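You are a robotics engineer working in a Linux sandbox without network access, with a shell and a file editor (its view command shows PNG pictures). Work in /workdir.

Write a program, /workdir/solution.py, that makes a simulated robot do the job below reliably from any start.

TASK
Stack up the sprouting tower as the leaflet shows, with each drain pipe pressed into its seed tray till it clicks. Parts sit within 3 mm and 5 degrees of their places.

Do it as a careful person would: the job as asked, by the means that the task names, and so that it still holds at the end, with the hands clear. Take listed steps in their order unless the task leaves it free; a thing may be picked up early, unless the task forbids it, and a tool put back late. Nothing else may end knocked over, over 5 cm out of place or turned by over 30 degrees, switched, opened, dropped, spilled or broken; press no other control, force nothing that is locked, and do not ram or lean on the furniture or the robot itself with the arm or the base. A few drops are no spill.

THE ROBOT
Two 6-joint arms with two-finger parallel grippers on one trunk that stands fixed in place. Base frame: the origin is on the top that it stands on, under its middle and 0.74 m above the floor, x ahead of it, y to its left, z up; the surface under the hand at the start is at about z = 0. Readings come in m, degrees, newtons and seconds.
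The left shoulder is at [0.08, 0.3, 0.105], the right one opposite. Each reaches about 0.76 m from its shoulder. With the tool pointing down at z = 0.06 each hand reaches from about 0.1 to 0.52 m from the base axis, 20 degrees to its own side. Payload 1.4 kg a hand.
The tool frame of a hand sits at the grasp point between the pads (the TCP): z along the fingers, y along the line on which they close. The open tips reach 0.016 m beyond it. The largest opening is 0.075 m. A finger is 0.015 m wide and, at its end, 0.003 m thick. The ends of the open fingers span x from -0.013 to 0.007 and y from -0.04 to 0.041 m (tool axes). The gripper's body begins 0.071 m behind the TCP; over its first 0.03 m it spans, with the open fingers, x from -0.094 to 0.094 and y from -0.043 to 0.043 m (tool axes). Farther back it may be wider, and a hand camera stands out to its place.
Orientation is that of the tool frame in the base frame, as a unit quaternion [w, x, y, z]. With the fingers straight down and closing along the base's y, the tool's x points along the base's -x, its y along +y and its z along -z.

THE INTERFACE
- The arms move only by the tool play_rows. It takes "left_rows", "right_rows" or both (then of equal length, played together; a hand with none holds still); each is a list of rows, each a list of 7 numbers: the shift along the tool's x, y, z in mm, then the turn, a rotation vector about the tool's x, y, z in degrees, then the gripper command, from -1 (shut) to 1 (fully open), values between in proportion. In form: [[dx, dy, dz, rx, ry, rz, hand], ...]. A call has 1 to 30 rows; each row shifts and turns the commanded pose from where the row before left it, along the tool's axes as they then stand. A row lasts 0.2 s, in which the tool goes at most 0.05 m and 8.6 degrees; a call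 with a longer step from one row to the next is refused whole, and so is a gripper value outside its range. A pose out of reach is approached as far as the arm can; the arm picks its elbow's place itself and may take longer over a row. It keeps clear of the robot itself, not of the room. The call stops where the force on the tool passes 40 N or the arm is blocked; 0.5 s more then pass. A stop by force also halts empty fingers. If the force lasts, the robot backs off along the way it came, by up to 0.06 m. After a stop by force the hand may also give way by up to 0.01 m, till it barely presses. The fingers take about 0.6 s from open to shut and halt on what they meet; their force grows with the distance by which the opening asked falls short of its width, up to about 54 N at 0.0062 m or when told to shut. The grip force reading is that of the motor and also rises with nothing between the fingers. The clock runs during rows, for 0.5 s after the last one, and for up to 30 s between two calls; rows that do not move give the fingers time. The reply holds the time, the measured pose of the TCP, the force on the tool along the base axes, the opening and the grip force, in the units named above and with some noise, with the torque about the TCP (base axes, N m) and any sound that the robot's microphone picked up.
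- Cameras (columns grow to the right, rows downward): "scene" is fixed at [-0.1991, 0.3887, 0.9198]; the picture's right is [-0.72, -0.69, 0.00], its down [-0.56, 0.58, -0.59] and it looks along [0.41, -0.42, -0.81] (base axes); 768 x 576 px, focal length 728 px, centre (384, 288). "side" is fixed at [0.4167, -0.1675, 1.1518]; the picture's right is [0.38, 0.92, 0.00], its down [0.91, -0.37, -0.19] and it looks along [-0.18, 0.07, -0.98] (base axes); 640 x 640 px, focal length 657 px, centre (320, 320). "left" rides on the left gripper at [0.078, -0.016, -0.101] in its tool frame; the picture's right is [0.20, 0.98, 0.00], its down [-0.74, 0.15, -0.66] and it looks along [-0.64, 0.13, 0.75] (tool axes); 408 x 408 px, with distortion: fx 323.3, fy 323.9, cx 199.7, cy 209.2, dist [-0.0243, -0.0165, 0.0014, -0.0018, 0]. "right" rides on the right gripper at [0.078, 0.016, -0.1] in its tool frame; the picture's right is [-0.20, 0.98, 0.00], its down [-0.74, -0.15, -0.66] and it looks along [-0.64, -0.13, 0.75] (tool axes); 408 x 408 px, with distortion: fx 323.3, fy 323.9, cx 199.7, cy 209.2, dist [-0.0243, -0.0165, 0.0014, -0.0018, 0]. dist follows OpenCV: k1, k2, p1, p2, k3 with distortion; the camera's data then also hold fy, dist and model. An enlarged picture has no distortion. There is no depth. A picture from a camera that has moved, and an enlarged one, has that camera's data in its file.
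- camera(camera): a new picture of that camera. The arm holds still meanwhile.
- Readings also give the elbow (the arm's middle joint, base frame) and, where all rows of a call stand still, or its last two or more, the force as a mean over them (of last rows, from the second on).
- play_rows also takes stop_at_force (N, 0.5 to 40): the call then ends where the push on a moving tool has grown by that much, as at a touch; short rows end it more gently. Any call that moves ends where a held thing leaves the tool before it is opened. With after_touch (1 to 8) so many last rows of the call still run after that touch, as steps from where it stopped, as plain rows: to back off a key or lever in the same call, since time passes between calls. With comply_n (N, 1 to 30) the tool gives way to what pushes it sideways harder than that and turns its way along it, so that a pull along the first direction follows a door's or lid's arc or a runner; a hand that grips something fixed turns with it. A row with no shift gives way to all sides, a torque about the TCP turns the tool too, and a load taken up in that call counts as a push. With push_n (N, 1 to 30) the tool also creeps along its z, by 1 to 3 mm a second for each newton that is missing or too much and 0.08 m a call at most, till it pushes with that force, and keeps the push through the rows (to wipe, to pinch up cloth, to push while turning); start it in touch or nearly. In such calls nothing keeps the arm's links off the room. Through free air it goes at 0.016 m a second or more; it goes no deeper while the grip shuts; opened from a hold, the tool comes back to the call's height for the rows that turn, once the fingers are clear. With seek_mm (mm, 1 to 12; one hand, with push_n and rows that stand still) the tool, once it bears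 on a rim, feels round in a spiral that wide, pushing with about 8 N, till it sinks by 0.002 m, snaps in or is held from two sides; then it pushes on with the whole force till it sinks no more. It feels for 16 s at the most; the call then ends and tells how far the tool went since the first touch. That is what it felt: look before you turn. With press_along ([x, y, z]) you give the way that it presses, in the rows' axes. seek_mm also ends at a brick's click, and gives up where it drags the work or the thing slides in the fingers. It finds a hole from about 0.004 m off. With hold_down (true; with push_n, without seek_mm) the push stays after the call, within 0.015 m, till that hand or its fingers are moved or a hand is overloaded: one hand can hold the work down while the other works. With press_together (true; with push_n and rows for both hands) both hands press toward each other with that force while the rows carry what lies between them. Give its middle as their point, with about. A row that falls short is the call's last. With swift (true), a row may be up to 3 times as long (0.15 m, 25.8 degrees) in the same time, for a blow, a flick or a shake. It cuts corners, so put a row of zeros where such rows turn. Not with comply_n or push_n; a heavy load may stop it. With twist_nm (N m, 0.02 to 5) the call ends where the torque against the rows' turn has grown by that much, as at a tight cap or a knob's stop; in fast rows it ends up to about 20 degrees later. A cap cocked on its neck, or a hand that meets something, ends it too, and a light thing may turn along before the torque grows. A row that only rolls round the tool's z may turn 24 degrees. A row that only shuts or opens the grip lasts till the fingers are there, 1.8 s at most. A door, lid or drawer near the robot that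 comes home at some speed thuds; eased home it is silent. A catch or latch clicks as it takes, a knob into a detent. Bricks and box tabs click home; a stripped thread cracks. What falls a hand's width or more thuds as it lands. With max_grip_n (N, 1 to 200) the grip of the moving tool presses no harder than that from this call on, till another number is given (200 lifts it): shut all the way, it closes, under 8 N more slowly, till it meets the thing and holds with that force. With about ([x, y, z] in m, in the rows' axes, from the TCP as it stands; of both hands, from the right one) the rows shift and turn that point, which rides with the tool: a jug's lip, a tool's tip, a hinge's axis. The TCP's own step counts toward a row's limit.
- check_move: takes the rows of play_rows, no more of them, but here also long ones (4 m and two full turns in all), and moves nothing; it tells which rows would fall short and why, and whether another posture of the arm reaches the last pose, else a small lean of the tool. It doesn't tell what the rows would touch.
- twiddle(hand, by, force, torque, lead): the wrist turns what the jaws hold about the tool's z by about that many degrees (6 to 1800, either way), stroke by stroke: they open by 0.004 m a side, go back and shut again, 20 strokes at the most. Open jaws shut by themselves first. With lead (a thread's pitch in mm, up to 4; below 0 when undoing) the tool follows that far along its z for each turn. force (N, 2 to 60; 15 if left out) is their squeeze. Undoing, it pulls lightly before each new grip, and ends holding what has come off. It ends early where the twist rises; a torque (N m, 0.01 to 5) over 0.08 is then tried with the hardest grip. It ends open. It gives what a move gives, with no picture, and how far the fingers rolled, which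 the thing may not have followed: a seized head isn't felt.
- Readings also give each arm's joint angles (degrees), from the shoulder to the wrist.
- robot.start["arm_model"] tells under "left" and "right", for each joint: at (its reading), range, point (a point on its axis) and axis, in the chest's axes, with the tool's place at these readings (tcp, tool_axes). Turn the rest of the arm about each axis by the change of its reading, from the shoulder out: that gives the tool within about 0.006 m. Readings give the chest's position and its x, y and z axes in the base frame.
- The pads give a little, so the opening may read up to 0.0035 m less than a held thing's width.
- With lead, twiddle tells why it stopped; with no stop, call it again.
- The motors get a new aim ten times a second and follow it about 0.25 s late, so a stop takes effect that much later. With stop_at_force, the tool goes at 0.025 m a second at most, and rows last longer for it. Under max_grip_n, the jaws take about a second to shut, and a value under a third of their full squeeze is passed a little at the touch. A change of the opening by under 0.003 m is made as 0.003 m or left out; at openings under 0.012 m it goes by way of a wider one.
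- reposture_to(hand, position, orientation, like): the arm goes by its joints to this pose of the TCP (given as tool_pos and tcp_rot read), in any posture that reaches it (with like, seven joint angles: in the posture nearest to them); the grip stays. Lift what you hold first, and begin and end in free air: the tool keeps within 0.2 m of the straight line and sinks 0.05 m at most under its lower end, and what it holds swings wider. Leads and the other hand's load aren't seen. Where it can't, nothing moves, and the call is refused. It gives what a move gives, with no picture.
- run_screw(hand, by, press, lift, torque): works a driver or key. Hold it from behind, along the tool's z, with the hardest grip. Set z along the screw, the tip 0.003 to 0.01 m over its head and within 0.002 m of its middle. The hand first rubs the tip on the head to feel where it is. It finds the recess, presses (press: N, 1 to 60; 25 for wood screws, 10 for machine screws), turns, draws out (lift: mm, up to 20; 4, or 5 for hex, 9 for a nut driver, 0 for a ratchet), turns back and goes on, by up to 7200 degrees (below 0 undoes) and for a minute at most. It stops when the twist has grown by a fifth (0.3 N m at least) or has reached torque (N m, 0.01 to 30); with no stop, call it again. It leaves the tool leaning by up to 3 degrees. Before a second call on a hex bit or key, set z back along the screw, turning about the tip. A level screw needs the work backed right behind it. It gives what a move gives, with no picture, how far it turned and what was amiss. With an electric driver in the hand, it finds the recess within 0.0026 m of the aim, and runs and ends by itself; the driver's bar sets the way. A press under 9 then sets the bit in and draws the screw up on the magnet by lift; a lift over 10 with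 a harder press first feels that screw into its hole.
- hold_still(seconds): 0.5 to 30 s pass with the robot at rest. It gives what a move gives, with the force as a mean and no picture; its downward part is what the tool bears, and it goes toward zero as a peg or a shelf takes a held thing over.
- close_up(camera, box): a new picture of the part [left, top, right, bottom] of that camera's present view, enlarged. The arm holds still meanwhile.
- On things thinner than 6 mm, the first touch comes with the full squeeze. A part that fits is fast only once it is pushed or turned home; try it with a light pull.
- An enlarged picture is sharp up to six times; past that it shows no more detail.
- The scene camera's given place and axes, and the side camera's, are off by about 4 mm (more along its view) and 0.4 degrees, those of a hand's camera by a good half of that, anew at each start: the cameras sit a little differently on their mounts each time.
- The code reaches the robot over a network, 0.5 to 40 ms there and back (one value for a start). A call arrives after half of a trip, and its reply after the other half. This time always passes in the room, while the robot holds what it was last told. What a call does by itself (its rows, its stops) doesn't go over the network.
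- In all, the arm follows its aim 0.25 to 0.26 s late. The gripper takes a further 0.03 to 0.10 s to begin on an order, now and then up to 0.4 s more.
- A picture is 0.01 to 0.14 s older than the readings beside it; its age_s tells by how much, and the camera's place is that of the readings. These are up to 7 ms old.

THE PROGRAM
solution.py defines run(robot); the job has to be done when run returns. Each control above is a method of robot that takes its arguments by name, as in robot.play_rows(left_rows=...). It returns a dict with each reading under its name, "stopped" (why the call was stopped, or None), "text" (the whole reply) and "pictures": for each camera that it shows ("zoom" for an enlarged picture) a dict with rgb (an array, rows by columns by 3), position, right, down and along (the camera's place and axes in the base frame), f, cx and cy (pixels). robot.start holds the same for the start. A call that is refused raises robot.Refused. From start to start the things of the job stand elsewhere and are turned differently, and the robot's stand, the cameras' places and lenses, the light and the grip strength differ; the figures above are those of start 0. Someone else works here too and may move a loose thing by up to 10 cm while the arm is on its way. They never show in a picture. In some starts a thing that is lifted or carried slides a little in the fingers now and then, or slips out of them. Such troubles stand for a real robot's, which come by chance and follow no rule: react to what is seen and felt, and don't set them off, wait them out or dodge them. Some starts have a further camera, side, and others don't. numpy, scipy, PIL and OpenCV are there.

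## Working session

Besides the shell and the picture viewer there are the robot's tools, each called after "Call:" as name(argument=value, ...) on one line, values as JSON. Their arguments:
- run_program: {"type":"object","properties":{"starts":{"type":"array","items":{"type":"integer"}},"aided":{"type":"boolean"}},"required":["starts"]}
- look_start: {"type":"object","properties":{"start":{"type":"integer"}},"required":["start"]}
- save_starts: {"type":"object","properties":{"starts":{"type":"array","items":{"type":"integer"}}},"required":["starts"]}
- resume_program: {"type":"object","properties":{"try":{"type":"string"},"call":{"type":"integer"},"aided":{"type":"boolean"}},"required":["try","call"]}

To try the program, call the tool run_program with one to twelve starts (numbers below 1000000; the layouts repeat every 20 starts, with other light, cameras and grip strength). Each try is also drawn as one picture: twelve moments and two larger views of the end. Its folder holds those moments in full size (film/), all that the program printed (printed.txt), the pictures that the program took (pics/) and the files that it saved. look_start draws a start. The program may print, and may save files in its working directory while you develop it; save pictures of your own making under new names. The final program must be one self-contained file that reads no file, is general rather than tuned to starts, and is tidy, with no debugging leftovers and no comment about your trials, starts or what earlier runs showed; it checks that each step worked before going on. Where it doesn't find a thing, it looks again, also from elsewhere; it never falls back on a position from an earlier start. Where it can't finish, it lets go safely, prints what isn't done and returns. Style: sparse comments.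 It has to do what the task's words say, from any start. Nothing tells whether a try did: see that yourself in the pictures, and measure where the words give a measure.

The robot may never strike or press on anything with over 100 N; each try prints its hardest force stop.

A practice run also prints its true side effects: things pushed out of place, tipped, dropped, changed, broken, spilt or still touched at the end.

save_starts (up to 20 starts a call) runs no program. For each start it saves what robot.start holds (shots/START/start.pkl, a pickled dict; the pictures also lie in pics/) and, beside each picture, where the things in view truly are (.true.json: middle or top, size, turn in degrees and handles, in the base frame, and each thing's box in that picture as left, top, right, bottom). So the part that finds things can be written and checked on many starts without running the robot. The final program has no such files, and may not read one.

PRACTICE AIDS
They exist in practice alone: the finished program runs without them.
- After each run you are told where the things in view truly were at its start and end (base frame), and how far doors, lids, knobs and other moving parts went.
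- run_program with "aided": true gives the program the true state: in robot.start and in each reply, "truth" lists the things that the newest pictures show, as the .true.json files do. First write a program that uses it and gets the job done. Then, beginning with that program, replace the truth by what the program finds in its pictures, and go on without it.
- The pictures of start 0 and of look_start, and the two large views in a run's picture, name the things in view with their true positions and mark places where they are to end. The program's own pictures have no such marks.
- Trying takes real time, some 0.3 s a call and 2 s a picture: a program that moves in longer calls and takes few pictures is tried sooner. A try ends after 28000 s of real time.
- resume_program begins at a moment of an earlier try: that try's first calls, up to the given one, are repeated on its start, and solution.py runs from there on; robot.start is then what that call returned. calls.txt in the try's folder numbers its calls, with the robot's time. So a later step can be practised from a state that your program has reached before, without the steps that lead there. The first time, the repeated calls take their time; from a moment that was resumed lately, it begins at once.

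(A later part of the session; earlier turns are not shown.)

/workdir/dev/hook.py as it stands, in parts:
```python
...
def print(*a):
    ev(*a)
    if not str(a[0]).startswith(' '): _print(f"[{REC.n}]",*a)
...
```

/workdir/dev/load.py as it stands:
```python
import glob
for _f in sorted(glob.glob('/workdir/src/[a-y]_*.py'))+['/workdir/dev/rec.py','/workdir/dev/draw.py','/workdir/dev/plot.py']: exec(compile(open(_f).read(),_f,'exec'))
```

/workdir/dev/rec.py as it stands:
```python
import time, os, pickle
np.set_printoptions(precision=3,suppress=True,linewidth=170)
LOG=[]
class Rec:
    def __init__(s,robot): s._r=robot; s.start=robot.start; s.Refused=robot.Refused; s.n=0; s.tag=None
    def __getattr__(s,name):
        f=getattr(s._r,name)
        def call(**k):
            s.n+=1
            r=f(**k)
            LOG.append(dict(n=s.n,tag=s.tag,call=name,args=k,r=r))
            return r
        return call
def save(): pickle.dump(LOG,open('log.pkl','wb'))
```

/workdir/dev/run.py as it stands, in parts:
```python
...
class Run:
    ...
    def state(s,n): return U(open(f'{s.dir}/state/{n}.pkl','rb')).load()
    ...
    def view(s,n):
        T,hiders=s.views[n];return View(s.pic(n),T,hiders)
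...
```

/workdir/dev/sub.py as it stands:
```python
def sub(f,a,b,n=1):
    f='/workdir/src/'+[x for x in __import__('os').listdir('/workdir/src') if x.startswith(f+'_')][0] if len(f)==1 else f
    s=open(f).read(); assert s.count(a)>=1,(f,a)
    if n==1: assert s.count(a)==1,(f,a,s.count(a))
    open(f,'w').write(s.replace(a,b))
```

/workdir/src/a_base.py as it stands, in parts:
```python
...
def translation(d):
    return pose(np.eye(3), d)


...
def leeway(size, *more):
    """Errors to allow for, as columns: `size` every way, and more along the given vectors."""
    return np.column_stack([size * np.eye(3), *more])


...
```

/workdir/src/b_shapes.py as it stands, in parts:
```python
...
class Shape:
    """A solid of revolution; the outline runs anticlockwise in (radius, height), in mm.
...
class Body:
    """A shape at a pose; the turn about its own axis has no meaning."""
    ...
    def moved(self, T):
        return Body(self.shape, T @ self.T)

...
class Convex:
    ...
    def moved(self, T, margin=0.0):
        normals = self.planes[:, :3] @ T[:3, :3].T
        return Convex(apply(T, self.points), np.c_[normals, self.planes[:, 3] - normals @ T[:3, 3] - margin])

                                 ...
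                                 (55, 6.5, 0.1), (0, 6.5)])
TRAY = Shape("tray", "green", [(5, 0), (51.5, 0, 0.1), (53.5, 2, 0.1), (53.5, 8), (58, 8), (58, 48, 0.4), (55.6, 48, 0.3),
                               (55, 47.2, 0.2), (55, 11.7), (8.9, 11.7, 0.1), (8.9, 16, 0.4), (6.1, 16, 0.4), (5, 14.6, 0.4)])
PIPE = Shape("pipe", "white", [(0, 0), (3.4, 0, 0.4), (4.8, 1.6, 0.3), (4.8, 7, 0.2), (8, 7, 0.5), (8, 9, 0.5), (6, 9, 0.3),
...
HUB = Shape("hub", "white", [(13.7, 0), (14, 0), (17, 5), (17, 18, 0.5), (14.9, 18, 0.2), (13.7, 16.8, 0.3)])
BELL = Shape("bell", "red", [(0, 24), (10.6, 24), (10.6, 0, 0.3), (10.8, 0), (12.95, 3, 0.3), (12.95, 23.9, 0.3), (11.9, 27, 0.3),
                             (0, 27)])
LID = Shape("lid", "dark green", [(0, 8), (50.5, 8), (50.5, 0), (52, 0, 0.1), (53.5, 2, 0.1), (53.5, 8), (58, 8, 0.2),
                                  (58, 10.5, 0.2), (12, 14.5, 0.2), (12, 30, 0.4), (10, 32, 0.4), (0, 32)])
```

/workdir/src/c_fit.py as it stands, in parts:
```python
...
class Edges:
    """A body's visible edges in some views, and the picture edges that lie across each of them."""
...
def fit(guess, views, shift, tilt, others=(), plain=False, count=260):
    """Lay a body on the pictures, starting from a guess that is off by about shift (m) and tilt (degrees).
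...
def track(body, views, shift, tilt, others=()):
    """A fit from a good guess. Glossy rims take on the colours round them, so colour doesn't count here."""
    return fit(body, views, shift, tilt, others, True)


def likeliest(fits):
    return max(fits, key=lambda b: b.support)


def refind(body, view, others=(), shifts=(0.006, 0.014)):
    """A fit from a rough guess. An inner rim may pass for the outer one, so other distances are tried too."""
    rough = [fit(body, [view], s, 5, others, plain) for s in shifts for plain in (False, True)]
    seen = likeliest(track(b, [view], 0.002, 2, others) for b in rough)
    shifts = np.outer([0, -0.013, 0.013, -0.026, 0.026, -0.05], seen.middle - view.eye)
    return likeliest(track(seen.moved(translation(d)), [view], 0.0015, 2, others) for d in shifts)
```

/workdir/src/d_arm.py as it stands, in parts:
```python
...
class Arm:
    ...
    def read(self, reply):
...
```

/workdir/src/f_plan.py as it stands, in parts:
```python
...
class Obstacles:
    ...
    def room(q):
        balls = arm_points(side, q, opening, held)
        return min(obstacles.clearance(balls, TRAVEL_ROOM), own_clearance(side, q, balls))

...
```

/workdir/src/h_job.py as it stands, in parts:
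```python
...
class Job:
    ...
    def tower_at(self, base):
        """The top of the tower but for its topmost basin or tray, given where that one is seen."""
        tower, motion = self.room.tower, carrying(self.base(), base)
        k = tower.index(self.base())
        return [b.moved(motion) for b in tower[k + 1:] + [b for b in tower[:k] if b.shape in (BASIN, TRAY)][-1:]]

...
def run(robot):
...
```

```bash
cd /workdir && sed -n 330,620p src/h_job.py; cat dev/hook.py; cat dev/run.py; cat ev.sh; cat dev/sub.py
```

```text
                break
            point = rng.uniform([0.2, -0.06, 0.11], [0.4, 0.14, 0.22])
            rise = math.radians(rng.uniform(0, 80))
            axis = heading(toward + rng.uniform(-70, 70)) * math.cos(rise) + UP * math.sin(rise)
            body = body_at(shape, point, axis)
            giving, G = best_pose(giver.side, giver.held, body, UP, (0.005,), OPEN / 2, around[0], nothing, 20)
            if G is None:
                continue
            q = inverse(giver.side, G)[0]
            if around[0].clearance(arm_points(giver.side, q, OPEN / 2), 0.02) < 0.02:
                continue
            partner = Obstacles(arm_solids(giver.side, q, giver.opening))
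            for cost, hold in holds:
                taking, T = best_pose(taker.side, hold.body, body, axis, (0.05, 0.02), hold.opening, partner, nothing, 15)
                if T is not None and around[1].clearance(arm_points(taker.side, inverse(taker.side, T)[0], hold.opening), 0.02) >= 0.02:
                    upward = (T @ taker.mount)[2, 2]
                    options.append((cost + giving + taking + 2 * max(upward + 0.3, 0), q, hold, inv(G) @ T))
        if not options:
            raise Setback(f"no way to pass the {shape.name} from hand to hand")
        return min(options, key=lambda o: o[0])[1:]

    def hand_over(self, giver):
        taker = self.other(giver)
        q, hold, relative = self.meeting(giver, taker)
        planned = giver.held
        self.travel(giver, q)
        body = self.check_load(giver)
        T = carrying(planned.moved(giver.T), body) @ giver.T @ relative
        taker.set_opening(0.04)
        self.hover(taker, T, body.axis, 0.045, 0.06)
        spot = nearest_patch(taker.look(hull(body, 0.022)), body)
        tries = [body] + ([body.moved(translation(spot - body.middle))] if spot is not None else [])
        view = taker.look(hull(tries[-1], 0.01))
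        seen = max((track(fit(b, [view], 0.005, 6), [view], 0.001, 2) for b in tries), key=lambda b: b.score)
        hiders = hand_solids(carrying(body, seen) @ giver.T, giver.opening, 0.001)
        view.hiders += hiders
        seen = track(seen, [view], 0.002, 3)
        if seen.score < 0.5:
            raise Setback(f"the {body.shape.name} can't be seen in the other hand")
        taker.set_opening(hold.opening)
        self.close_in(taker, seen, carrying(body, seen) @ T, hold, seen.axis, [], hiders)
        giver.hold = giver.held = None
        giver.set_opening(body.shape.radius * 2 + 0.018)
        self.withdraw(taker, seen.axis * 0.06)
        self.check_load(taker)
        return taker

    # ---- putting

    def post(self, spotter, arm, T):
        """Send the free arm to where its camera has a clear view of the other one coming down to T."""
        base, options = self.base().moved(translation(spotter.offset)), []
        target = base.at(base.shape.high + 0.01)
        rims = np.array([target + heading(a) * 0.06 + UP * z for a in range(0, 360, 20) for z in (-0.012, 0.045)])
        busy = self.solids(arm)[:-1] + arm_solids(arm.side, inverse(arm.side, T)[0], arm.opening)
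        obstacles = Obstacles(self.obstacles(spotter).solids + busy)
        sight = apply(spotter.mount, unit([0, -0.27, 1.0])) - spotter.mount[:3, 3]
        for yaw, rise, roll, distance in self.rng.uniform([0, 14, -60, 0.21], [360, 46, 60, 0.38], (5000, 4)):
            R = tool_axes(yaw, 65 - rise)
            R = rot(R @ sight, roll) @ R
            S = pose(R, target - R @ (spotter.mount[:3, 3] + sight * distance))
            q, margin = inverse(spotter.side, S)
            if margin > 6 and abs(q[4]) < 70:
                balls = arm_points(spotter.side, q, OPEN)
                if own_clearance(spotter.side, q, balls) > 0.02 and obstacles.clearance(balls, 0.03) >= 0.03:
                    view = View(spotter.camera.lens, S @ spotter.mount)
                    hidden = np.min([s.first_hit(view.eye, rims) for s in busy + hand_solids(S, OPEN)], 0) < 1
                    hidden |= ~view.inside(view.project(rims), 8)
                    options.append((4 * hidden.mean() + 3 * distance + ((rise - 30) / 22) ** 2 + (q[4] / 150) ** 2, q))
                    if len(options) > 50:
                        break
        if not options:
            raise Setback("no place from which to watch the tower")
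        spotter.set_opening(OPEN)
        self.travel(spotter, min(options, key=lambda o: o[0])[1])

    def watch(self, spotter, arm, base, first):
        """See the tower and the part over it from the side: gives the base as each of the two arms has it."""
        body = self.check_load(arm)
        if first:
            seen = body.moved(translation(spotter.offset - arm.offset))
            view = spotter.look(np.vstack([hull(base, 0.02), hull(seen, 0.02)]), arm_solids(arm.side, arm.q, arm.opening, 0.005))
            base = refind(base, view, self.tower_at)
            spotter.offset = base.origin - self.base().origin
            seen = refind(seen, view)
        else:
            seen = body.moved(self.between_arms)
        hiders = [s.moved(carrying(body, seen)) for s in arm_solids(arm.side, arm.q, arm.opening, 0.002)]
        view = spotter.look(np.vstack([hull(base, 0.004), hull(seen, 0.008)]), hiders)
        seen = track(fit(seen, [view], 0.003, 2, [base]), [view], 0.001, 1, [base])
        shift, tilt = (0.001, 0.5) if first else (leeway(0.0002, view.T[:3, :2] * 0.001), 0.15)
        base = track(base, [view], shift, tilt, lambda b: [seen] + self.tower_at(b))
        if base.score < 0.45 or seen.score < 0.45:
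            raise Setback("the tower is not where it was")
        self.between_arms = carrying(body, seen)
        return base, base.moved(inv(self.between_arms))

    def sight_seat(self, arm, base, first):
        """See the held part and the tray that takes it; gives that tray and the body to centre on."""
        shape, body = arm.held.shape, arm.held.moved(arm.T)
        views = [arm.look()]
        if shape.small:
            views.append(arm.look(np.vstack([hull(body, 0.006), hull(body_at(HUB, base.at(FLOOR), base.axis), 0.004)])))
        body = self.check_load(arm, views[-1], [] if first else [base] + self.tower_at(base))

        def others(b):
            return [body] + self.tower_at(b)

        base = refind(base, views[0], others) if first else track(base, views[:1], 0.002, 1.5, others)
        base = track(base, views, 0.0012, 1, others)
        if base.score < 0.45 or base.support < 10:
            raise Setback("the tower is not where it was")
        if shape is BELL:
            hub = body_at(HUB, base.at(FLOOR), base.axis)
            hub = track(hub, views[1:], leeway(0.0004, base.T[:3, :2] * 0.0012), 0.3, [base, body] + self.tower_at(base)[:1])
            if hub.score > 0.45:
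                return base, body_at(TRAY, hub.at(HUB.high), base.axis, FLOOR + HUB.high)
        return base, base

    def place(self, arm):
        shape, hold, spotter = arm.held.shape, arm.hold, self.other(arm)
        self.park(spotter)
        T = self.placing(arm, arm.held, hold.opening)[1]
        base = self.base().moved(translation(arm.offset))
        height, entry, release = seat_of(shape, base)
        clear = base.shape.high - height - release
        self.hover(arm, T, base.axis, clear + 0.025, clear + 0.05)
        watched, stacked = self.base().moved(translation(spotter.offset)), shape in (TRAY, LID)

        def look(first=False):
            nonlocal base, watched, target
            if stacked:
                watched, base = self.watch(spotter, arm, watched, first)
                target = base
            else:
                base, target = self.sight_seat(arm, base, first)
            aside, above, lean = offset_in(target, arm.held.moved(arm.T))
            print(f"   look {aside * 1e3:.1f} {(above - height) * 1e3:.1f} {lean:.1f}")
            return aside, above - height, lean

        def over_seat(start, gap):
            return carrying(arm.held.moved(start), body_at(shape, target.at(height + gap), target.axis)) @ start

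        if stacked:
            self.post(spotter, arm, T)
        target = base
        look(True)
        arm.offset = base.origin - self.base().origin
        size = {PIPE: 0.0006, BELL: 0.0006, MESH: 0.0008}.get(shape, 0.001)
        arm.exit = base.axis * (clear + 0.03 - entry * (not stacked))
        for n, gap in enumerate((0.012, 0.004, 0.004, 0.004, 0.004, 0.004)):
            T = over_seat(T, entry + gap)
            if n < 2:
                arm.glide(T if n else within_reach(arm.side, T, 1.0), 0.008)
            if n:
                arm.settle(T, arm.held.origin, leeway(size, target.axis * 0.0017), 1.3)
            aside, above, lean = look()
            if n and aside < 1.5 * size and lean < 2.2:
                break
        arm.exit = base.axis * (clear + 0.035 + 0.015 * stacked)
        arm.clicked = False
        for _ in range(3):
            arm.glide(over_seat(arm.T, release - 0.001), 0.003, 2)
            aside, above, lean = look()
            if above - release < 0.0035 and aside < 0.005:
                break
        else:
            raise Setback(f"the {shape.name} did not go down to its seat")
        if shape is PIPE and not self.press(arm, -base.axis) and look()[1] > 0.0007:
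            raise Setback("the pipe did not click home")
        arm.hold = arm.held = None
        arm.set_opening(hold.opening)
        self.withdraw(arm, arm.exit)
        if stacked:
            self.inspect(spotter, shape, watched, self.solids(arm, 0.008))
        else:
            self.inspect(arm, shape, base, [])

    def inspect(self, eye, shape, base, hiders):
        """Enter the part that was let go into the tower if it sits as it should, else among the loose ones."""
        height = seat_of(shape, base)[0]

        def seated(b):
            return body_at(shape, b.at(height), b.axis)

        views = [eye.look(np.vstack([hull(base, 0.006), hull(seated(base), 0.006)]), hiders)]
        for shift, tilt in [(leeway(0.0002, views[0].T[:3, :2] * 0.001), 0.15)] if hiders else [(0.004, 2), (0.001, 1)]:
            base = track(base, views, shift, tilt, lambda b: [seated(b)] + self.tower_at(b))
        if shape.small:
            views.append(eye.look(hull(seated(base), 0.01)))
        others = [base] + self.tower_at(base)
        seen = track(seated(base), views, 0.001, 2, others)
        if seen.score < 0.55:
            seen = likeliest([seen, track(track(seen, views, 0.004, 6, others), views, 0.001, 2, others)])
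        aside, above, lean = offset_in(base, seen)
        print(f"   inspect {shape.name} {seen.score:.2f} {aside * 1e3:.1f} {(above - height) * 1e3:.1f} {lean:.1f}")
        if seen.score > 0.45 and aside < 0.004 and abs(above - height) < 0.0025 and lean < (4 if shape.small else 2.8):
            self.room.tower.append(seated(self.base()))
            return
        if seen.score > 0.45:
            self.room.loose.append(seen.moved(carrying(base, self.base())))
        raise Setback(f"the {shape.name} does not sit right")

    def press(self, arm, way):
        """Push straight along the way, harder and harder, by aiming each soft joint past where it stands."""
        start, point = arm.q, apply(arm.T, arm.held.origin)
        for force in range(4, 37, 4):
            if not arm.clicked:
                torque = jacobian(arm.side, arm.q, point)[:3].T @ way * force * 180 / math.pi
                lead = np.degrees(torque / STIFFNESS) + np.where(np.abs(torque) > 0.1 * force, np.sign(torque), 0) * STICTION
                arm.play([forward(arm.side, start + lead)[0]] * 3)
                print("   press", force, np.round((apply(arm.T, arm.held.origin) - point) * 1e3, 1), arm.clicked)
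        arm.play(line(arm.aim, arm.relax(), 0.02))
        return arm.clicked

    def set_down(self, arm):
        """Put the held part on a free spot between the arms, in whichever way it can rest."""
        shape, held, opening = arm.held.shape, arm.held, arm.hold.opening
        things, supports = map(Obstacles, self.surroundings(arm))
        rng, options = self.rng, []
        for _ in range(3000):
            point = rng.uniform([0.14, -0.55, 0.02], [0.46, 0.33, 0.02])
            axis = rng.choice([a for a in resting_axes(shape) if abs(a[2]) < 0.9 or a[2] * arm.hold.body.axis[2] < 0])
            body = self.room.grounded(body_at(shape, point - UP * (0.015 - shape.middle[2]), axis, shape.middle[2]), point + UP)
            body = body.moved(translation(arm.offset))
            foot = np.array([[*(body.middle + heading(a) * (shape.extent + 0.012))[:2], arm.offset[2] + 0.02, 0] for a in range(0, 360, 30)])
            heights = [supports.clearance(foot[k:k + 1], 1) for k in range(len(foot))]
            if np.ptp(heights) < 0.001 and things.clearance(np.vstack([foot, foot.mean(0)]), 0.02) >= 0.02:
                cost, T = best_pose(arm.side, held, body, UP, (0.03, 0.05), opening, things, supports, 20)
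                if T is not None:
                    options.append((cost + 60 * np.linalg.norm(point - [0.26, -0.03, 0.02]), T, body))
                if len(options) > 15:
                    break
        if not options:
            raise Setback(f"no place to put the {shape.name} down")
        _, T, body = min(options, key=lambda o: o[0])
        self.park(self.other(arm))
        self.hover(arm, T, UP, 0.045, 0.09)
        arm.exit = UP * 0.07
        arm.glide(shifted(T, UP * 0.012), 0.008)
        arm.glide(shifted(T, -UP * 0.004), 0.003, 2)
        arm.hold = arm.held = None
        arm.set_opening(opening)
        self.room.loose.append(body.moved(translation(-arm.offset)))
        self.withdraw(arm, arm.exit)

    def back_off(self):
        for arm in self.arms:
            if arm.held is not None and arm.opening < max(0.001, arm.hold.width - 0.0075):
                arm.hold = arm.held = None
            if arm.exit is not None:
                self.withdraw(arm, arm.exit)

    def add(self, shape):
        self.failed = []
        for attempt in range(6):
            try:
                self.back_off()
                arm = next((arm for arm in self.arms if arm.held), None)
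                if not self.room.tower or arm and attempt:
                    self.survey([BASIN], lambda: self.room.tower)
                if not self.room.tower:
                    raise Setback("the basin is nowhere to be seen")
                arm = arm or self.fetch(shape)
                if not arm.hold.final:
                    arm = self.hand_over(arm)
                if self.placing(arm, arm.held, arm.hold.opening)[1] is None:
                    self.set_down(arm)
                else:
                    self.place(arm)
                    return True
            except Setback as setback:
                print(f"{setback}; trying again")
        return False


def run(robot):
    job = Job(robot)
    job.prepare()
    for shape in STEPS:
        if not job.add(shape):
            print(f"Not done: the {shape.name}")
            break
    job.back_off()
    for arm in job.arms:
        job.park(arm)


# ======== development hooks
import pickle, time, os, io, sys, traceback
np.set_printoptions(precision=3,suppress=True,linewidth=170)
LOG=[]; EVENTS=open('events.txt','w') if __name__!='__main__' else sys.stdout
_print=print
def ev(*a):
    _print(f"[{REC.n} {REC.t:.0f}s]",*a,file=EVENTS,flush=True)
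def print(*a):
    ev(*a)
    if not str(a[0]).startswith(' '): _print(f"[{REC.n}]",*a)
class Rec:
    def __init__(s,robot): s._r=robot; s.start=robot.start; s.Refused=robot.Refused; s.n=0; s.t=0
    def __getattr__(s,name):
        f=getattr(s._r,name)
        def call(**k):
            s.n+=1
            r=f(**k); s.t=r.get('time_s',s.t)
            if name!='close_up':
                LOG.append(dict(n=s.n,call=name,args=k,r={a:b for a,b in r.items() if a!='pictures'}))
                for l in r['text'].split('\n'):
                    if 'sound' in l.lower() or 'hear' in l.lower(): ev('SOUND',l)
                if r.get('stopped'): ev('STOP',r['stopped'])
            return r
        return call
def overlay(view,b,others,plain):
    im=np.ascontiguousarray(view.rgb[:,:,::-1]).astype(np.uint8)
    e=Edges(b,[view],others,3,300,plain)
    if e.n:
        like=(e.strength*np.exp(-0.5*(e.at/0.8)**2)).max(1)
        for u,l in zip(e.uv,like): cv2.circle(im,(int(u[0]*16-8),int(u[1]*16-8)),14,(255,0,255) if l<0.3 else (255,255,0),-1,cv2.LINE_AA,4)
    cv2.putText(im,f"{view.n} {b.shape.name} {b.score:.2f} n{b.seen}",(4,14),0,0.5,(0,255,255),1)
    return im
_fit=fit; _vinit=View.__init__; PENDING={}
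def vinit(s,*a,**k): _vinit(s,*a,**k); s.n=REC.n
View.__init__=vinit
def flush():
    for (n,name),(v,b,o,p) in PENDING.items(): cv2.imwrite(f'fit/{n:04d}_{name}.jpg',overlay(v,b,o,p))
    PENDING.clear()
VIEWS={};FITS=[]
def fit(guess,views,shift,tilt,others=(),plain=False,count=260):
    b=_fit(guess,views,shift,tilt,others,plain,count)
    if PENDING and all(k[0]<views[0].n for k in PENDING): flush()
    if callable(others): others=others(b)
    f=sys._getframe(1);chain=[]
    while f and len(chain)<9: chain.append(f.f_code.co_name);f=f.f_back
    caller=[c for c in chain if c not in ('track','<genexpr>','<listcomp>','within','refind','likeliest')][0]
    if caller not in ('forget_moved','register'):
        many=caller=='identify' or 'refind' in chain or '<genexpr>' in chain
        for v in views:
            key=(v.n,b.shape.name)
            if key not in PENDING or not many or b.support>PENDING[key][1].support: PENDING[key]=(v,b,list(others),plain)
        if caller!='identify' and ('refind' not in chain or shift is not None and np.ndim(shift)==0 and shift==0.006 and not plain):
            for v in views: VIEWS[v.n]=(v.T,v.hiders)
            FITS.append(dict(n=[v.n for v in views],caller=caller,guess=guess,shift=shift,tilt=tilt,others=list(others),plain=plain,out=b))
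            ev(f"     fit {caller} {b.shape.name} {b.score:.2f} n{b.seen} d{b.doubt*1e3:.2f} moved {np.round((b.middle-guess.middle)*1e3,1)} {angle(b.axis,guess.axis):.1f}")
    return b
def brief(x):
    if isinstance(x,Body): return f"{x.shape.name}@{np.round(x.middle,3)}/{angle(x.axis,UP):.0f},{bearing(x.axis):.0f}"
    if isinstance(x,Shape): return x.name
    if isinstance(x,Arm): return x.side
    if isinstance(x,Camera): return x.name
    if isinstance(x,Hold): return f"hold{HOLDS[x.body.shape].index(x)}"
    if isinstance(x,(list,tuple)): return '('+' '.join(brief(v) for v in x[:16])+')'
    if isinstance(x,np.ndarray): return str(np.round(x[:3,3],3) if x.shape==(4,4) else np.round(x,3))
    return str(x)[:20]
def traced(cls,name,args=2):
    f=getattr(cls,name)
    def g(s,*a,**k):
        t=time.process_time(); ev('>',name,*[brief(x) for x in a[:args]]); r=f(s,*a,**k)
        if r is not None or time.process_time()-t>3: ev('<',name,brief(r),f'cpu {time.process_time()-t:.1f}')
        return r
    setattr(cls,name,g)
for _n in ('calibrate','survey','choose','sight','close_in','meeting','hand_over','place','back_off','travel','post','set_down'):
    if hasattr(Job,_n): traced(Job,_n)
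SHAPES={s.name:s for s in (BASIN,TRAY,PIPE,MESH,BELL,LID,SOCKET,HUB)}
class P(pickle.Pickler):
    def persistent_id(s,o):
        if isinstance(o,Rec): return ('robot',)
        if isinstance(o,Shape): return ('shape',o.name)
        if isinstance(o,Hold): return ('hold',o.body.shape.name,HOLDS[o.body.shape].index(o))
        if isinstance(o,type) and o.__name__ in ('Job','Room','Arm','Camera','Body','Convex'): return ('class',o.__name__)
class U(pickle.Unpickler):
    def persistent_load(s,p):
        return REC if p[0]=='robot' else SHAPES[p[1]] if p[0]=='shape' else globals()[p[1]] if p[0]=='class' else HOLDS[SHAPES[p[1]]][p[2]]
def checkpoint(name):
    f=getattr(Job,name)
    def g(job,*a):
        if name=='add': ev('MAP',brief(job.room.loose),'TOWER',brief(job.room.tower[:1]),len(job.room.tower),'offsets',job.left.offset,job.right.offset)
        for c in job.cameras+[x.camera for x in job.arms]: c.lens['rgb']=np.zeros(c.lens['rgb'].shape[:2]+(0,),np.uint8)
        P(open(f'state/{REC.n}.pkl','wb')).dump(job); ev('CHECKPOINT',name,REC.n); return f(job,*a)
    setattr(Job,name,g)
for _n in ('add','hand_over','place'): checkpoint(_n)
_run=run; _Job=Job
def run(robot):
    global REC,Job
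    REC=Rec(robot); os.makedirs('fit',exist_ok=True); os.makedirs('state',exist_ok=True)
    if robot.start.get('time_s',0)>0:
        src,n=open('/workdir/resume.txt').read().split(); REC.n=int(n)
        job=U(open(f'/workdir/runs/{src}/state/{n}.pkl','rb')).load(); job.prepare=lambda:None; del STEPS[:len(job.room.tower)-1]
        class Job(_Job):
            def __new__(c,robot): return job
        _Job.prepare=lambda s:None; del job.prepare
    try: _run(REC)
    finally:
        flush(); P(open('fits.pkl','wb')).dump((VIEWS,FITS)); pickle.dump(LOG,open('log.pkl','wb')); _print('cpu',round(time.process_time()))
exec(open('/workdir/dev/load.py').read())
import json,re,sys
from PIL import Image
SHAPES={s.name:s for s in (BASIN,TRAY,PIPE,MESH,BELL,LID,SOCKET,HUB)}
class FakeRobot:
    Refused=RuntimeError
class U(pickle.Unpickler):
    def persistent_load(s,p):
        return FakeRobot() if p[0]=='robot' else SHAPES[p[1]] if p[0]=='shape' else globals()[p[1]] if p[0]=='class' else HOLDS[SHAPES[p[1]]][p[2]]
class Run:
    def __init__(s,name):
        s.dir=glob.glob(f'/workdir/runs/{name}')[0]
        calls=[int(l.split()[0]) for l in open(s.dir+'/calls.txt') if 'close_up' in l]
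        files=sorted(glob.glob(s.dir+'/pics/*_zoom.png'),key=lambda f:int(os.path.basename(f).split('_')[0]))
        s.file=dict(zip(calls[len(calls)-len(files):],files))
        s.log=pickle.load(open(s.dir+'/log.pkl','rb'))
        if os.path.exists(s.dir+'/fits.pkl'): s.views,s.fits=U(open(s.dir+'/fits.pkl','rb')).load()
    def state(s,n): return U(open(f'{s.dir}/state/{n}.pkl','rb')).load()
    def pic(s,n):
        p=json.load(open(s.file[n][:-3]+'json'));p['rgb']=np.array(Image.open(s.file[n]).convert('RGB'));return p
    def reply(s,n): return [e for e in s.log if e['n']<=n][-1]['r']
    def view(s,n):
        T,hiders=s.views[n];return View(s.pic(n),T,hiders)
    def hand_view(s,n,arm,blind=None):
        p=s.pic(n);arm.read(s.reply(n));arm.T=camera_pose(p)@inv(arm.given_mount)
        return View(p,arm.T@arm.mount,hand_solids(arm.T,arm.opening,arm.blind if blind is None else blind))
def wire(view,solids,im,scale=2,col=(0,255,255)):
    for c in solids:
        uv=view.project(c.points[view.depth(c.points)>0.02])*scale
        if len(uv)>2: cv2.polylines(im,[cv2.convexHull(np.clip(uv,-9000,9000).astype(np.int32))],True,col,1,cv2.LINE_AA)
    return im
def bright(view,g=0.6):
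    return cv2.resize((255*(view.rgb[:,:,::-1]/255)**g).astype(np.uint8),None,fx=2,fy=2,interpolation=cv2.INTER_CUBIC)
def joints(R,side,a,b):
    for e in R.log:
        if a<=e['n']<=b and (side+'_rows' in e['args'] or e['args'].get('hand')==side):
            r=e['r']; rows=np.array(e['args'].get(side+'_rows',[[0]*7]))
            print(e['n'],len(rows),np.round(rows[:,:6].sum(0),1),np.round(np.array(r[side+'_tool_pos'])*1e3,1),np.round(np.array(r[side+'_joint angles'])[[0,1,3,4,5,6]],1),r[side+'_ft_force'],r[side+'_grip_width'])
#!/bin/sh
# ev.sh RUN FROM TO [f]   events between two call numbers; f = with fits
awk -v a=$2 -v b=$3 '{n=substr($1,2)+0; if(n>=a&&n<=b)print}' /workdir/runs/$1/events.txt | if [ "$4" = f ]; then grep -v '> travel\|CHECKP\|back_off'; else grep -v '> travel\|  fit \|CHECKP\|back_off\|MAP'; fi | cut -c1-${W:-200}
def sub(f,a,b,n=1):
    f='/workdir/src/'+[x for x in __import__('os').listdir('/workdir/src') if x.startswith(f+'_')][0] if len(f)==1 else f
    s=open(f).read(); assert s.count(a)>=1,(f,a)
    if n==1: assert s.count(a)==1,(f,a,s.count(a))
    open(f,'w').write(s.replace(a,b))
```

```bash
cd /workdir && cat dev/load.py; cat show.py; for s in 20 22 26; do echo == $s; cat runs/011_start$s/printed.txt | head -30; done; ls runs/011_start20
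```

```text
import glob
for _f in sorted(glob.glob('/workdir/src/[a-y]_*.py'))+['/workdir/dev/rec.py','/workdir/dev/draw.py','/workdir/dev/plot.py']: exec(compile(open(_f).read(),_f,'exec'))
import sys,glob,cv2,numpy as np,os
# show.py COLS SIZE run:n[,n..] ...   fit overlays (or the plain picture) of those calls
cols,size=int(sys.argv[1]),int(sys.argv[2]);ims=[]
for a in sys.argv[3:]:
    run,ns=a.split(':');d=glob.glob(f'/workdir/runs/{run}')[0]
    calls=[int(l.split()[0]) for l in open(d+'/calls.txt') if 'close_up' in l]
    files=sorted(glob.glob(d+'/pics/*_zoom.png'),key=lambda f:int(os.path.basename(f).split('_')[0]))
    F=dict(zip(calls[len(calls)-len(files):],files))
    for n in ns.split(','):
        k=int(''.join(c for c in n if c.isdigit()));w=''.join(c for c in n if c.isalpha())
        fs=[] if w=='raw' else sorted(glob.glob(f'{d}/fit/{k:04d}_{w}*.jpg'))
        im=cv2.imread(fs[0] if fs else F[k])
        if not fs: cv2.putText(im,str(k),(4,14),0,0.5,(0,255,255),1)
        ims.append(cv2.resize(im,(size,size),interpolation=cv2.INTER_AREA if im.shape[0]>size else cv2.INTER_CUBIC))
while len(ims)%cols: ims.append(ims[0]*0)
cv2.imwrite('/tmp/m.png',np.vstack([np.hstack(ims[i:i+cols]) for i in range(0,len(ims),cols)]))
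== 20
[417] the bell can't be seen in the fingers; trying again
[423] the bell can't be seen in the fingers; trying again
[428] the bell can't be seen in the fingers; trying again
[433] the bell can't be seen in the fingers; trying again
[438] the bell can't be seen in the fingers; trying again
[443] the bell can't be seen in the fingers; trying again
[443] Not done: the bell
cpu 42
== 22
[292] the tray did not go down to its seat; trying again
[347] the tower is not where it was; trying again
[407] the tray did not go down to its seat; trying again
[467] the tray did not go down to its seat; trying again
[521] the tower is not where it was; trying again
[575] the tower is not where it was; trying again
[575] Not done: the tray
cpu 62
== 26
[188] the bell can't be seen in the fingers; trying again
[197] the bell can't be seen in the fingers; trying again
[203] the bell can't be seen in the fingers; trying again
[208] the bell can't be seen in the fingers; trying again
[213] the bell can't be seen in the fingers; trying again
[218] the bell can't be seen in the fingers; trying again
[218] Not done: the bell
cpu 26
calls.txt
events.txt
film
film.png
fit
fits.pkl
log.pkl
pics
printed.txt
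solution.py
state
```

```bash
cd /workdir && for s in 20 21 22 23 26 27; do echo == $s; grep -n "fit watch\|> place\|> post\|look \|inspect" runs/011_start$s/events.txt | cut -c1-130 | head -24; done
```

```text
== 20
32:[69 84s] > place right
34:[70 88s] > post left right
37:[75 98s]      fit watch basin 0.62 n397 d0.52 moved [17.2 -2.  -1.3] 2.0
38:[75 98s]      fit watch tray 0.59 n274 d0.58 moved [19.2  3.2 -0.9] 2.9
39:[76 98s]      fit watch tray 0.60 n278 d0.43 moved [ 0.2 -0.1 -0.1] 0.1
40:[76 98s]      fit watch tray 0.68 n278 d0.36 moved [-0.1  0.1  0. ] 0.0
41:[76 98s]      fit watch basin 0.81 n327 d0.34 moved [ 0.1 -0.1  0. ] 0.1
42:[76 98s]    look 5.2 45.4 1.6
44:[79 101s]      fit watch tray 0.61 n324 d0.37 moved [1.  0.5 0.9] 0.3
45:[79 101s]      fit watch tray 0.73 n324 d0.30 moved [-0.1  0.1  0.1] 0.0
46:[79 101s]      fit watch basin 0.84 n249 d0.20 moved [0.2 0.1 0.3] 0.0
47:[79 101s]    look 0.7 18.0 0.5
49:[84 104s]      fit watch tray 0.60 n331 d0.34 moved [ 0.9 -0.5  0.2] 0.2
50:[84 104s]      fit watch tray 0.70 n331 d0.29 moved [-0.2  0.1  0.1] 0.0
51:[84 104s]      fit watch basin 0.83 n227 d0.21 moved [0.3 0.1 0.4] 0.0
52:[84 104s]    look 0.6 11.5 0.0
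54:[87 106s]      fit watch tray 0.61 n260 d0.42 moved [ 0.8 -0.4 -0. ] 0.1
55:[87 106s]      fit watch tray 0.73 n263 d0.33 moved [-0. -0.  0.] 0.0
56:[87 106s]      fit watch basin 0.84 n156 d0.22 moved [0.2 0.1 0.3] 0.0
57:[87 106s]    look 0.9 -0.4 0.2
58:[90 110s]      fit inspect basin 0.83 n159 d0.22 moved [0.4 0.1 0.4] 0.0
59:[90 110s]      fit inspect tray 0.74 n263 d0.41 moved [-0.2  0.8 -0.6] 0.2
60:[90 110s]    inspect tray 0.74 0.8 -0.6 0.2
99:[135 170s] > place right
== 21
31:[63 73s] > place left
33:[64 76s] > post right left
38:[66 76s] > place left
40:[67 79s] > post right left
45:[69 79s] > place left
47:[70 82s] > post right left
50:[75 92s]      fit watch basin 0.54 n410 d0.67 moved [-1.  -2.   4.3] 1.9
51:[75 92s]      fit watch tray 0.58 n271 d0.77 moved [ -5.5 -11.7   0.5] 4.2
52:[76 92s]      fit watch tray 0.57 n255 d0.65 moved [ 0.3  0.2 -0.1] 0.1
53:[76 92s]      fit watch tray 0.71 n257 d0.48 moved [ 0.  -0.2  0. ] 0.1
54:[76 92s]      fit watch basin 0.76 n322 d0.45 moved [ 0.2 -0.   0.2] 0.1
55:[76 92s]    look 9.9 50.3 3.5
57:[79 95s]      fit watch tray 0.61 n265 d0.61 moved [-2.3 -0.9 -2.4] 0.6
58:[79 95s]      fit watch tray 0.73 n265 d0.47 moved [-0. -0.  0.] 0.0
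59:[79 95s]      fit watch basin 0.73 n223 d0.22 moved [ 1.1 -0.6 -0.3] 0.0
60:[79 95s]    look 5.0 9.2 2.0
62:[87 100s]      fit watch tray 0.61 n260 d0.59 moved [ 0.3 -0.2 -0.1] 0.4
63:[87 100s]      fit watch tray 0.74 n260 d0.47 moved [-0. -0.  0.] 0.0
64:[87 100s]      fit watch basin 0.68 n214 d0.22 moved [ 0.9 -0.4  0.3] 0.0
65:[87 100s]    look 1.0 5.4 1.1
67:[90 102s]      fit watch tray 0.58 n210 d0.71 moved [ 1.7 -0.1  0.9] 0.5
68:[90 102s]      fit watch tray 0.75 n210 d0.52 moved [-0.  0. -0.] 0.0
69:[90 102s]      fit watch basin 0.73 n162 d0.22 moved [ 0.1 -0.1  0.2] 0.1
70:[90 102s]    look 0.6 1.3 0.2
== 22
30:[75 77s] > place left
32:[76 81s] > post right left
35:[81 90s]      fit watch basin 0.59 n382 d0.75 moved [-4.2 18.9  6.6] 2.5
36:[81 90s]      fit watch tray 0.49 n286 d0.88 moved [-8.8 12.2  5.2] 0.5
37:[82 90s]      fit watch tray 0.46 n286 d0.80 moved [-1.7 -1.1 -0.2] 0.9
38:[82 90s]      fit watch tray 0.68 n289 d0.44 moved [1.6 0.6 0.2] 0.7
39:[82 90s]      fit watch basin 0.71 n382 d0.39 moved [ 0.2 -0.1 -0.1] 0.1
40:[82 90s]    look 7.4 43.1 1.6
42:[85 93s]      fit watch tray 0.49 n302 d0.60 moved [-1.4  0.8 -0.1] 0.6
43:[85 93s]      fit watch tray 0.77 n302 d0.40 moved [-0.  -0.1  0. ] 0.0
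44:[85 93s]      fit watch basin 0.70 n269 d0.19 moved [ 0.3 -0.1 -0. ] 0.1
45:[85 93s]    look 5.4 18.2 1.2
47:[91 96s]      fit watch tray 0.45 n305 d0.56 moved [ 0.8  1.7 -1. ] 0.4
48:[91 96s]      fit watch tray 0.74 n304 d0.37 moved [-0.2 -0.6  0.1] 0.1
49:[91 96s]      fit watch basin 0.69 n229 d0.20 moved [ 0.5 -0.1  0.2] 0.1
50:[91 96s]    look 1.2 9.4 0.4
52:[94 98s]      fit watch tray 0.42 n230 d0.94 moved [0.4 2.8 0.1] 0.7
53:[94 98s]      fit watch tray 0.70 n240 d0.48 moved [ 0.6 -0.7  0.9] 0.8
54:[94 98s]      fit watch basin 0.66 n181 d0.21 moved [ 0.3 -0.1  0.3] 0.1
55:[94 98s]    look 2.1 0.0 0.3
56:[97 102s]      fit inspect basin 0.66 n160 d0.22 moved [ 0.5 -0.1  0.1] 0.1
57:[97 102s]      fit inspect tray 0.71 n289 d0.38 moved [-0.6  0.4  0.2] 0.3
58:[97 102s]    inspect tray 0.71 0.8 0.2 0.3
79:[125 132s] > place left
== 23
30:[58 64s] > place left
32:[59 68s] > post right left
35:[64 79s]      fit watch basin 0.55 n410 d0.53 moved [ 3.7 -9.9 -2.5] 1.2
36:[64 79s]      fit watch tray 0.60 n266 d0.49 moved [  4.4 -20.1  -6.4] 1.3
37:[65 79s]      fit watch tray 0.59 n271 d0.39 moved [0.2 0.  0.1] 0.0
38:[65 79s]      fit watch tray 0.73 n271 d0.32 moved [-0.2 -0.1  0.1] 0.0
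39:[65 79s]      fit watch basin 0.79 n309 d0.36 moved [0.1 0.  0. ] 0.0
40:[65 79s]    look 7.8 42.2 1.9
42:[68 82s]      fit watch tray 0.55 n334 d0.34 moved [-2.3  0.4 -1.6] 0.3
43:[68 82s]      fit watch tray 0.67 n334 d0.29 moved [ 0.2  0.2 -0.1] 0.1
44:[68 82s]      fit watch basin 0.79 n182 d0.23 moved [ 0.1 -0.   0.3] 0.0
45:[68 82s]    look 7.3 7.6 2.0
47:[76 87s]      fit watch tray 0.59 n330 d0.34 moved [1.8 1.  0.6] 0.2
48:[76 87s]      fit watch tray 0.69 n331 d0.30 moved [ 0.1  0.  -0. ] 0.0
49:[76 87s]      fit watch basin 0.80 n219 d0.22 moved [ 0.3 -0.2  0.5] 0.1
50:[76 87s]    look 1.4 8.7 0.8
52:[79 89s]      fit watch tray 0.58 n290 d0.39 moved [-1.2 -1.   0.2] 0.2
53:[79 89s]      fit watch tray 0.71 n300 d0.30 moved [-0.2 -0.1  0.1] 0.0
54:[79 89s]      fit watch basin 0.81 n157 d0.23 moved [0.1 0.  0.3] 0.0
55:[79 89s]    look 1.0 -0.2 0.4
56:[82 92s]      fit inspect basin 0.81 n157 d0.23 moved [ 0.1 -0.   0.3] 0.0
57:[82 92s]      fit inspect tray 0.73 n287 d0.39 moved [-0.7  0.8 -0.4] 0.3
58:[82 92s]    inspect tray 0.73 1.1 -0.4 0.3
78:[105 124s] > place right
== 26
30:[58 63s] > place right
32:[59 68s] > post left right
35:[64 79s]      fit watch basin 0.61 n406 d0.50 moved [-2.6 19.1 -4.8] 2.8
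36:[64 79s]      fit watch tray 0.60 n297 d0.58 moved [-5.  18.  -5.1] 4.1
37:[65 79s]      fit watch tray 0.61 n299 d0.49 moved [ 0.1 -0.  -0.2] 0.0
38:[65 79s]      fit watch tray 0.68 n299 d0.43 moved [0.  0.1 0. ] 0.0
39:[65 79s]      fit watch basin 0.83 n310 d0.38 moved [ 0.1  0.1 -0.2] 0.0
40:[65 79s]    look 8.0 35.6 1.6
42:[68 82s]      fit watch tray 0.59 n288 d0.55 moved [-0.  -0.6  0.9] 0.3
43:[68 82s]      fit watch tray 0.64 n288 d0.47 moved [0.  0.1 0. ] 0.0
44:[68 82s]      fit watch basin 0.82 n256 d0.22 moved [ 0.1  0.1 -0.1] 0.0
45:[68 82s]    look 3.3 19.4 1.0
47:[73 84s]      fit watch tray 0.61 n289 d0.48 moved [1.2 1.2 0.2] 0.2
48:[73 84s]      fit watch tray 0.69 n289 d0.40 moved [0.  0.1 0.1] 0.0
49:[73 84s]      fit watch basin 0.79 n228 d0.23 moved [ 0.2  0.2 -0.5] 0.0
50:[73 84s]    look 1.5 12.7 0.2
52:[76 86s]      fit watch tray 0.53 n247 d0.55 moved [ 0.7 -0.3 -0.4] 0.0
53:[76 86s]      fit watch tray 0.74 n247 d0.42 moved [-0.  -0.1 -0. ] 0.0
54:[76 86s]      fit watch basin 0.75 n164 d0.23 moved [ 0.1  0.2 -0.3] 0.0
55:[76 86s]    look 1.0 0.2 0.2
56:[79 91s]      fit inspect basin 0.72 n160 d0.23 moved [ 0.   0.2 -0.5] 0.0
57:[79 91s]      fit inspect tray 0.75 n314 d0.35 moved [-0.2 -0.2  0.7] 0.2
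58:[79 91s]    inspect tray 0.75 0.4 0.7 0.2
79:[108 124s] > place right
== 27
34:[77 97s] > place right
36:[78 101s] > post left right
39:[83 110s]      fit watch basin 0.54 n402 d0.45 moved [-2.   2.2 20.4] 4.2
40:[83 110s]      fit watch tray 0.49 n261 d0.48 moved [-7.4  1.2 20.8] 3.9
41:[84 110s]      fit watch tray 0.48 n282 d0.41 moved [ 0.4 -0.8  0. ] 0.4
42:[84 110s]      fit watch tray 0.64 n283 d0.32 moved [-0.2  0.5  0.1] 0.1
43:[84 110s]      fit watch basin 0.80 n317 d0.32 moved [0.1 0.1 0.1] 0.1
44:[84 110s]    look 11.0 37.5 0.5
46:[87 113s]      fit watch tray 0.51 n292 d0.36 moved [ 1.1 -1.9  0.3] 0.4
47:[87 113s]      fit watch tray 0.66 n292 d0.29 moved [-0.1  0.3  0.1] 0.0
48:[87 113s]      fit watch basin 0.81 n245 d0.20 moved [0.1 0.1 0.1] 0.0
49:[87 113s]    look 3.8 16.0 0.6
51:[93 117s]      fit watch tray 0.51 n303 d0.35 moved [ 0.7  0.2 -0.9] 0.2
52:[93 117s]      fit watch tray 0.64 n304 d0.28 moved [-0.1  0.4  0.1] 0.1
53:[93 117s]      fit watch basin 0.81 n217 d0.21 moved [0.4 0.2 0.3] 0.0
54:[93 117s]    look 0.6 10.2 0.6
56:[96 118s]      fit watch tray 0.50 n256 d0.39 moved [ 0.1 -0.2  1.2] 0.3
57:[96 118s]      fit watch tray 0.66 n256 d0.30 moved [-0.   0.2  0.1] 0.1
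58:[96 118s]      fit watch basin 0.80 n157 d0.21 moved [0.2 0.1 0.2] 0.0
59:[96 118s]    look 1.3 0.1 0.4
60:[99 122s]      fit inspect basin 0.80 n155 d0.22 moved [0.3 0.1 0.2] 0.0
61:[99 122s]      fit inspect tray 0.68 n230 d0.38 moved [-1.2 -0.4 -0.4] 0.2
62:[99 122s]    inspect tray 0.68 1.3 -0.5 0.2
82:[120 148s] > place right
```

```bash
cd /workdir && ls runs | sed 's/_start.*//' | sort | uniq -c | tr '\n' ' '; cat > dev/t30.py <<'EOF'
exec(open('/workdir/dev/run.py').read())
for d in sorted(glob.glob('/workdir/runs/01[01]_*')):
    try: R=Run(os.path.basename(d))
    except Exception as e: print(d,e); continue
    L=[]
    for i,f in enumerate(R.fits):
        if f['caller'] in('watch','sight_seat','sight') and np.ndim(f['shift'])==0 and f['shift']==0.006 and not f['plain'] and not f['guess'].shape.small:
            L.append(f"{f['n'][0]}{f['caller'][-2:]}{f['guess'].shape.name[0]}")
    print(os.path.basename(d),' '.join(L))
EOF
python3 dev/t30.py
```

```text
      1 002       1 003       2 004       1 005       1 006      10 007       2 008       2 009       4 010       6 011 010_start20 62htt 85chb 85cht 196att 240htm 253att 291att 318htt 335cht 335cht 457att 491htm 506att 553att 580htt
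010_start21 52htt
010_start26 48htt 64chb 64cht 127att 164htm 178att 218att 235att 255att 294htt
010_start27 71htt 90chb 90cht 162att 192htm 205att 236att 267htt 289cht 289cht 317cht 317cht
011_start20 58htt 75chb 75cht 139att 166htm 178att 220att 245htt 262cht 262cht 338att 368htm 383att 413att
011_start21 52htt 75chb 75cht 124att 147att 177htm 190att 229att 258htt 278cht 278cht 354att 381htm 395att 437att 461htt 490cht 490cht 504cht 504cht 515cht 515cht 603att 630htm 645att 762att 782htl 801cht 801chl 824cht 824chl
011_start22 64htt 81chb 81cht 127att 156htm 169att 201att 226htt 243cht 243cht 303cht 303cht 358cht 358cht 418cht 418cht 478cht 478cht 532cht 532cht
011_start23 47htt 64chb 64cht 107att 149htm 161att 194att 215htt 231cht 231cht 299att 332htm 345att 375att 399htt 416cht 416cht
011_start26 48htt 64chb 64cht 110att 139htm 154att 184att 193att
011_start27 64htt 83chb 83cht 122att 168att 197htm 213att 248att 270htt 295cht 295cht 346att 376htm 393att 429att 459htt 483cht 483cht
```

```bash
cd /workdir && cat > /tmp/e.py <<'EOF'
import sys; sys.path.insert(0,'/workdir/dev')
from sub import sub
sub('c','''def refind(body, view, others=(), shifts=(0.006, 0.014)):
    """A fit from a rough guess. An inner rim may pass for the outer one, so other distances are tried too."""
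    rough = [fit(body, [view], s, 5, others, plain) for s in shifts for plain in (False, True)]
    seen = likeliest(track(b, [view], 0.002, 2, others) for b in rough)
    shifts = np.outer([0, -0.013, 0.013, -0.026, 0.026, -0.05], seen.middle - view.eye)
    return likeliest(track(seen.moved(translation(d)), [view], 0.0015, 2, others) for d in shifts)
''','''def refind(body, view, others=(), bulk=None):
    """A fit from a rough guess, first by the colour of the bulk that the body is part of.

    An inner rim may pass for the outer one, so other distances are tried too.
    """
    rough = [fit(Body(bulk or body.shape, body.T), [view], leeway(0.005, view.T[:3, :2] * s), 4, others) for s in (0.004, 0.012, 0.024)]
    seen = Body(body.shape, likeliest(fit(b, [view], 0.003, 2, others) for b in rough).T)
    shifts = np.outer([0, -0.013, 0.013, -0.026, 0.026, -0.05], seen.middle - view.eye)
    return likeliest(track(seen.moved(translation(d)), [view], 0.0015, 2, others) for d in shifts)
''')
sub('b','''BELL = Shape("bell", "red", [(0, 24), (10.6, 24), (10.6, 0, 0.3), (10.8, 0), (12.95, 3, 0.3), (12.95, 23.9, 0.3), (11.9, 27, 0.3),
                             (0, 27)])''','''BELL = Shape("bell", "red", [(0, 24), (10.6, 24), (10.6, 0, 0.3), (10.8, 0), (12.95, 3, 0.3), (12.95, 23.9, 0.3), (11.9, 27, 0.3),
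                             (0, 27)])
STACKS = [Shape("stack", "green", [(5, 8 - 40 * n), (58, 8 - 40 * n), *TRAY_OUTLINE[5:]]) for n in range(3)]''')
sub('b','''TRAY = Shape("tray", "green", [(5, 0), (51.5, 0, 0.1), (53.5, 2, 0.1), (53.5, 8), (58, 8), (58, 48, 0.4), (55.6, 48, 0.3),
                               (55, 47.2, 0.2), (55, 11.7), (8.9, 11.7, 0.1), (8.9, 16, 0.4), (6.1, 16, 0.4), (5, 14.6, 0.4)])''','''TRAY_OUTLINE = [(5, 0), (51.5, 0, 0.1), (53.5, 2, 0.1), (53.5, 8), (58, 8), (58, 48, 0.4), (55.6, 48, 0.3), (55, 47.2, 0.2),
                (55, 11.7), (8.9, 11.7, 0.1), (8.9, 16, 0.4), (6.1, 16, 0.4), (5, 14.6, 0.4)]
TRAY = Shape("tray", "green", TRAY_OUTLINE)''')
EOF
python3 /tmp/e.py
cat > dev/t31.py <<'EOF'
exec(open('/workdir/dev/run.py').read())
import time
cases=[]
for d in sorted(glob.glob('/workdir/runs/011_*')):
    R=Run(os.path.basename(d)); states=sorted(int(os.path.basename(f)[:-4]) for f in glob.glob(d+'/state/*.pkl'))
    last=None
    for i,f in enumerate(R.fits):
        if f['caller'] in('watch','sight_seat','sight') and np.ndim(f['shift'])==0 and f['shift']==0.006 and not f['plain'] and not f['guess'].shape.small:
            n=f['n'][0]; isbase=f['caller']=='sight_seat' or f['caller']=='watch' and last!=n; last=n
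            job=R.state(max(s for s in states if s<n))
            cases.append(dict(run=os.path.basename(d),n=n,caller=f['caller'],isbase=isbase,guess=f['guess'],others=f['others'],job=job,view=R.view(n)))
def others_of(c):
    if not c['isbase']: return c['others']
    held=c['others'][:1] if c['caller']=='sight_seat' else []
    return lambda b: held+c['job'].tower_at(b)
def bulk_of(c):
    k=sum(b.shape is TRAY for b in c['job'].room.tower)
    return STACKS[k-1] if c['isbase'] and k else None
def overlay(view,b,others,txt):
    im=np.ascontiguousarray(view.rgb[:,:,::-1]).astype(np.uint8)
    e=Edges(b,[view],others,3,300,True)
    if e.n:
        like=(e.strength*np.exp(-0.5*(e.at/0.8)**2)).max(1)
        for u,l in zip(e.uv,like): cv2.circle(im,(int(u[0]*16-8),int(u[1]*16-8)),20,(255,0,255) if l<0.3 else (255,255,0),-1,cv2.LINE_AA,4)
    cv2.putText(im,txt,(4,18),0,0.7,(0,255,255),2)
    return im
if __name__=='__main__':
    ims=[];res=[]
    for k,c in enumerate(cases):
        t=time.time();b=refind(c['guess'],c['view'],others_of(c),bulk_of(c));res.append(b.T)
        if c['caller']!='sight':
            ims.append(cv2.resize(overlay(c['view'],b,others_of(c),f"{k} {c['run'][-2:]}:{c['n']} {b.score:.2f} {b.support:.0f}"),(200,200),interpolation=cv2.INTER_AREA))
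        else: print(k,c['run'][-2:],c['n'],b.shape.name,f"{b.score:.2f} {b.support:.0f}",np.round((b.middle-c['guess'].middle)*1e3),f"{time.time()-t:.1f}")
    pickle.dump(res,open('/tmp/refind_truth.pkl','wb'))
    while len(ims)%30: ims.append(ims[0]*0)
    for p in range(len(ims)//30):
        cv2.imwrite(f'/tmp/m{p}.png',np.vstack([np.hstack(ims[i:i+6]) for i in range(p*30,p*30+30,6)]))
    print(len(ims))
EOF
python3 dev/t31.py
```

```text
0 20 58 tray 0.71 79 [-0. -1.  2.] 0.7
4 20 166 mesh 0.82 78 [ 0. -0. -2.] 0.4
7 20 245 tray 0.74 53 [ 1.  0. -3.] 0.5
11 20 368 mesh 0.81 79 [0. 0. 1.] 0.4
14 21 52 tray 0.77 71 [-0. -0. -6.] 0.5
19 21 177 mesh 0.86 83 [-0. -0. -1.] 0.4
22 21 258 tray 0.77 56 [-0. -0. -3.] 0.4
26 21 381 mesh 0.86 83 [-0.  0. -0.] 0.4
29 21 461 tray 0.70 56 [-0. -0.  5.] 0.5
37 21 630 mesh 0.83 80 [ 0. -0.  2.] 0.4
40 21 782 lid 0.77 50 [0. 0. 0.] 0.3
45 22 64 tray 0.76 64 [ 0. -0. -3.] 0.4
49 22 156 mesh 0.85 80 [ 0. -0. -4.] 0.4
52 22 226 tray 0.77 75 [-4. -1. -4.] 0.5
65 23 47 tray 0.81 63 [-1.  3. -3.] 0.4
69 23 149 mesh 0.87 81 [-2. -1. -1.] 0.4
72 23 215 tray 0.83 93 [2. 0. 0.] 0.5
76 23 332 mesh 0.86 81 [-0.  0. -2.] 0.4
79 23 399 tray 0.76 52 [ 0. -0. -6.] 0.4
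82 26 48 tray 0.80 89 [2. 3. 3.] 0.5
86 26 139 mesh 0.85 79 [-0. -0. -2.] 0.4
90 27 64 tray 0.72 54 [-0. -0. -2.] 0.4
95 27 197 mesh 0.87 81 [ 0. -0. -1.] 0.4
98 27 270 tray 0.71 57 [-2. -3.  1.] 0.4
102 27 376 mesh 0.87 75 [-0.  0. -3.] 0.3
105 27 459 tray 0.69 30 [14.  0. 10.] 0.3
90
```

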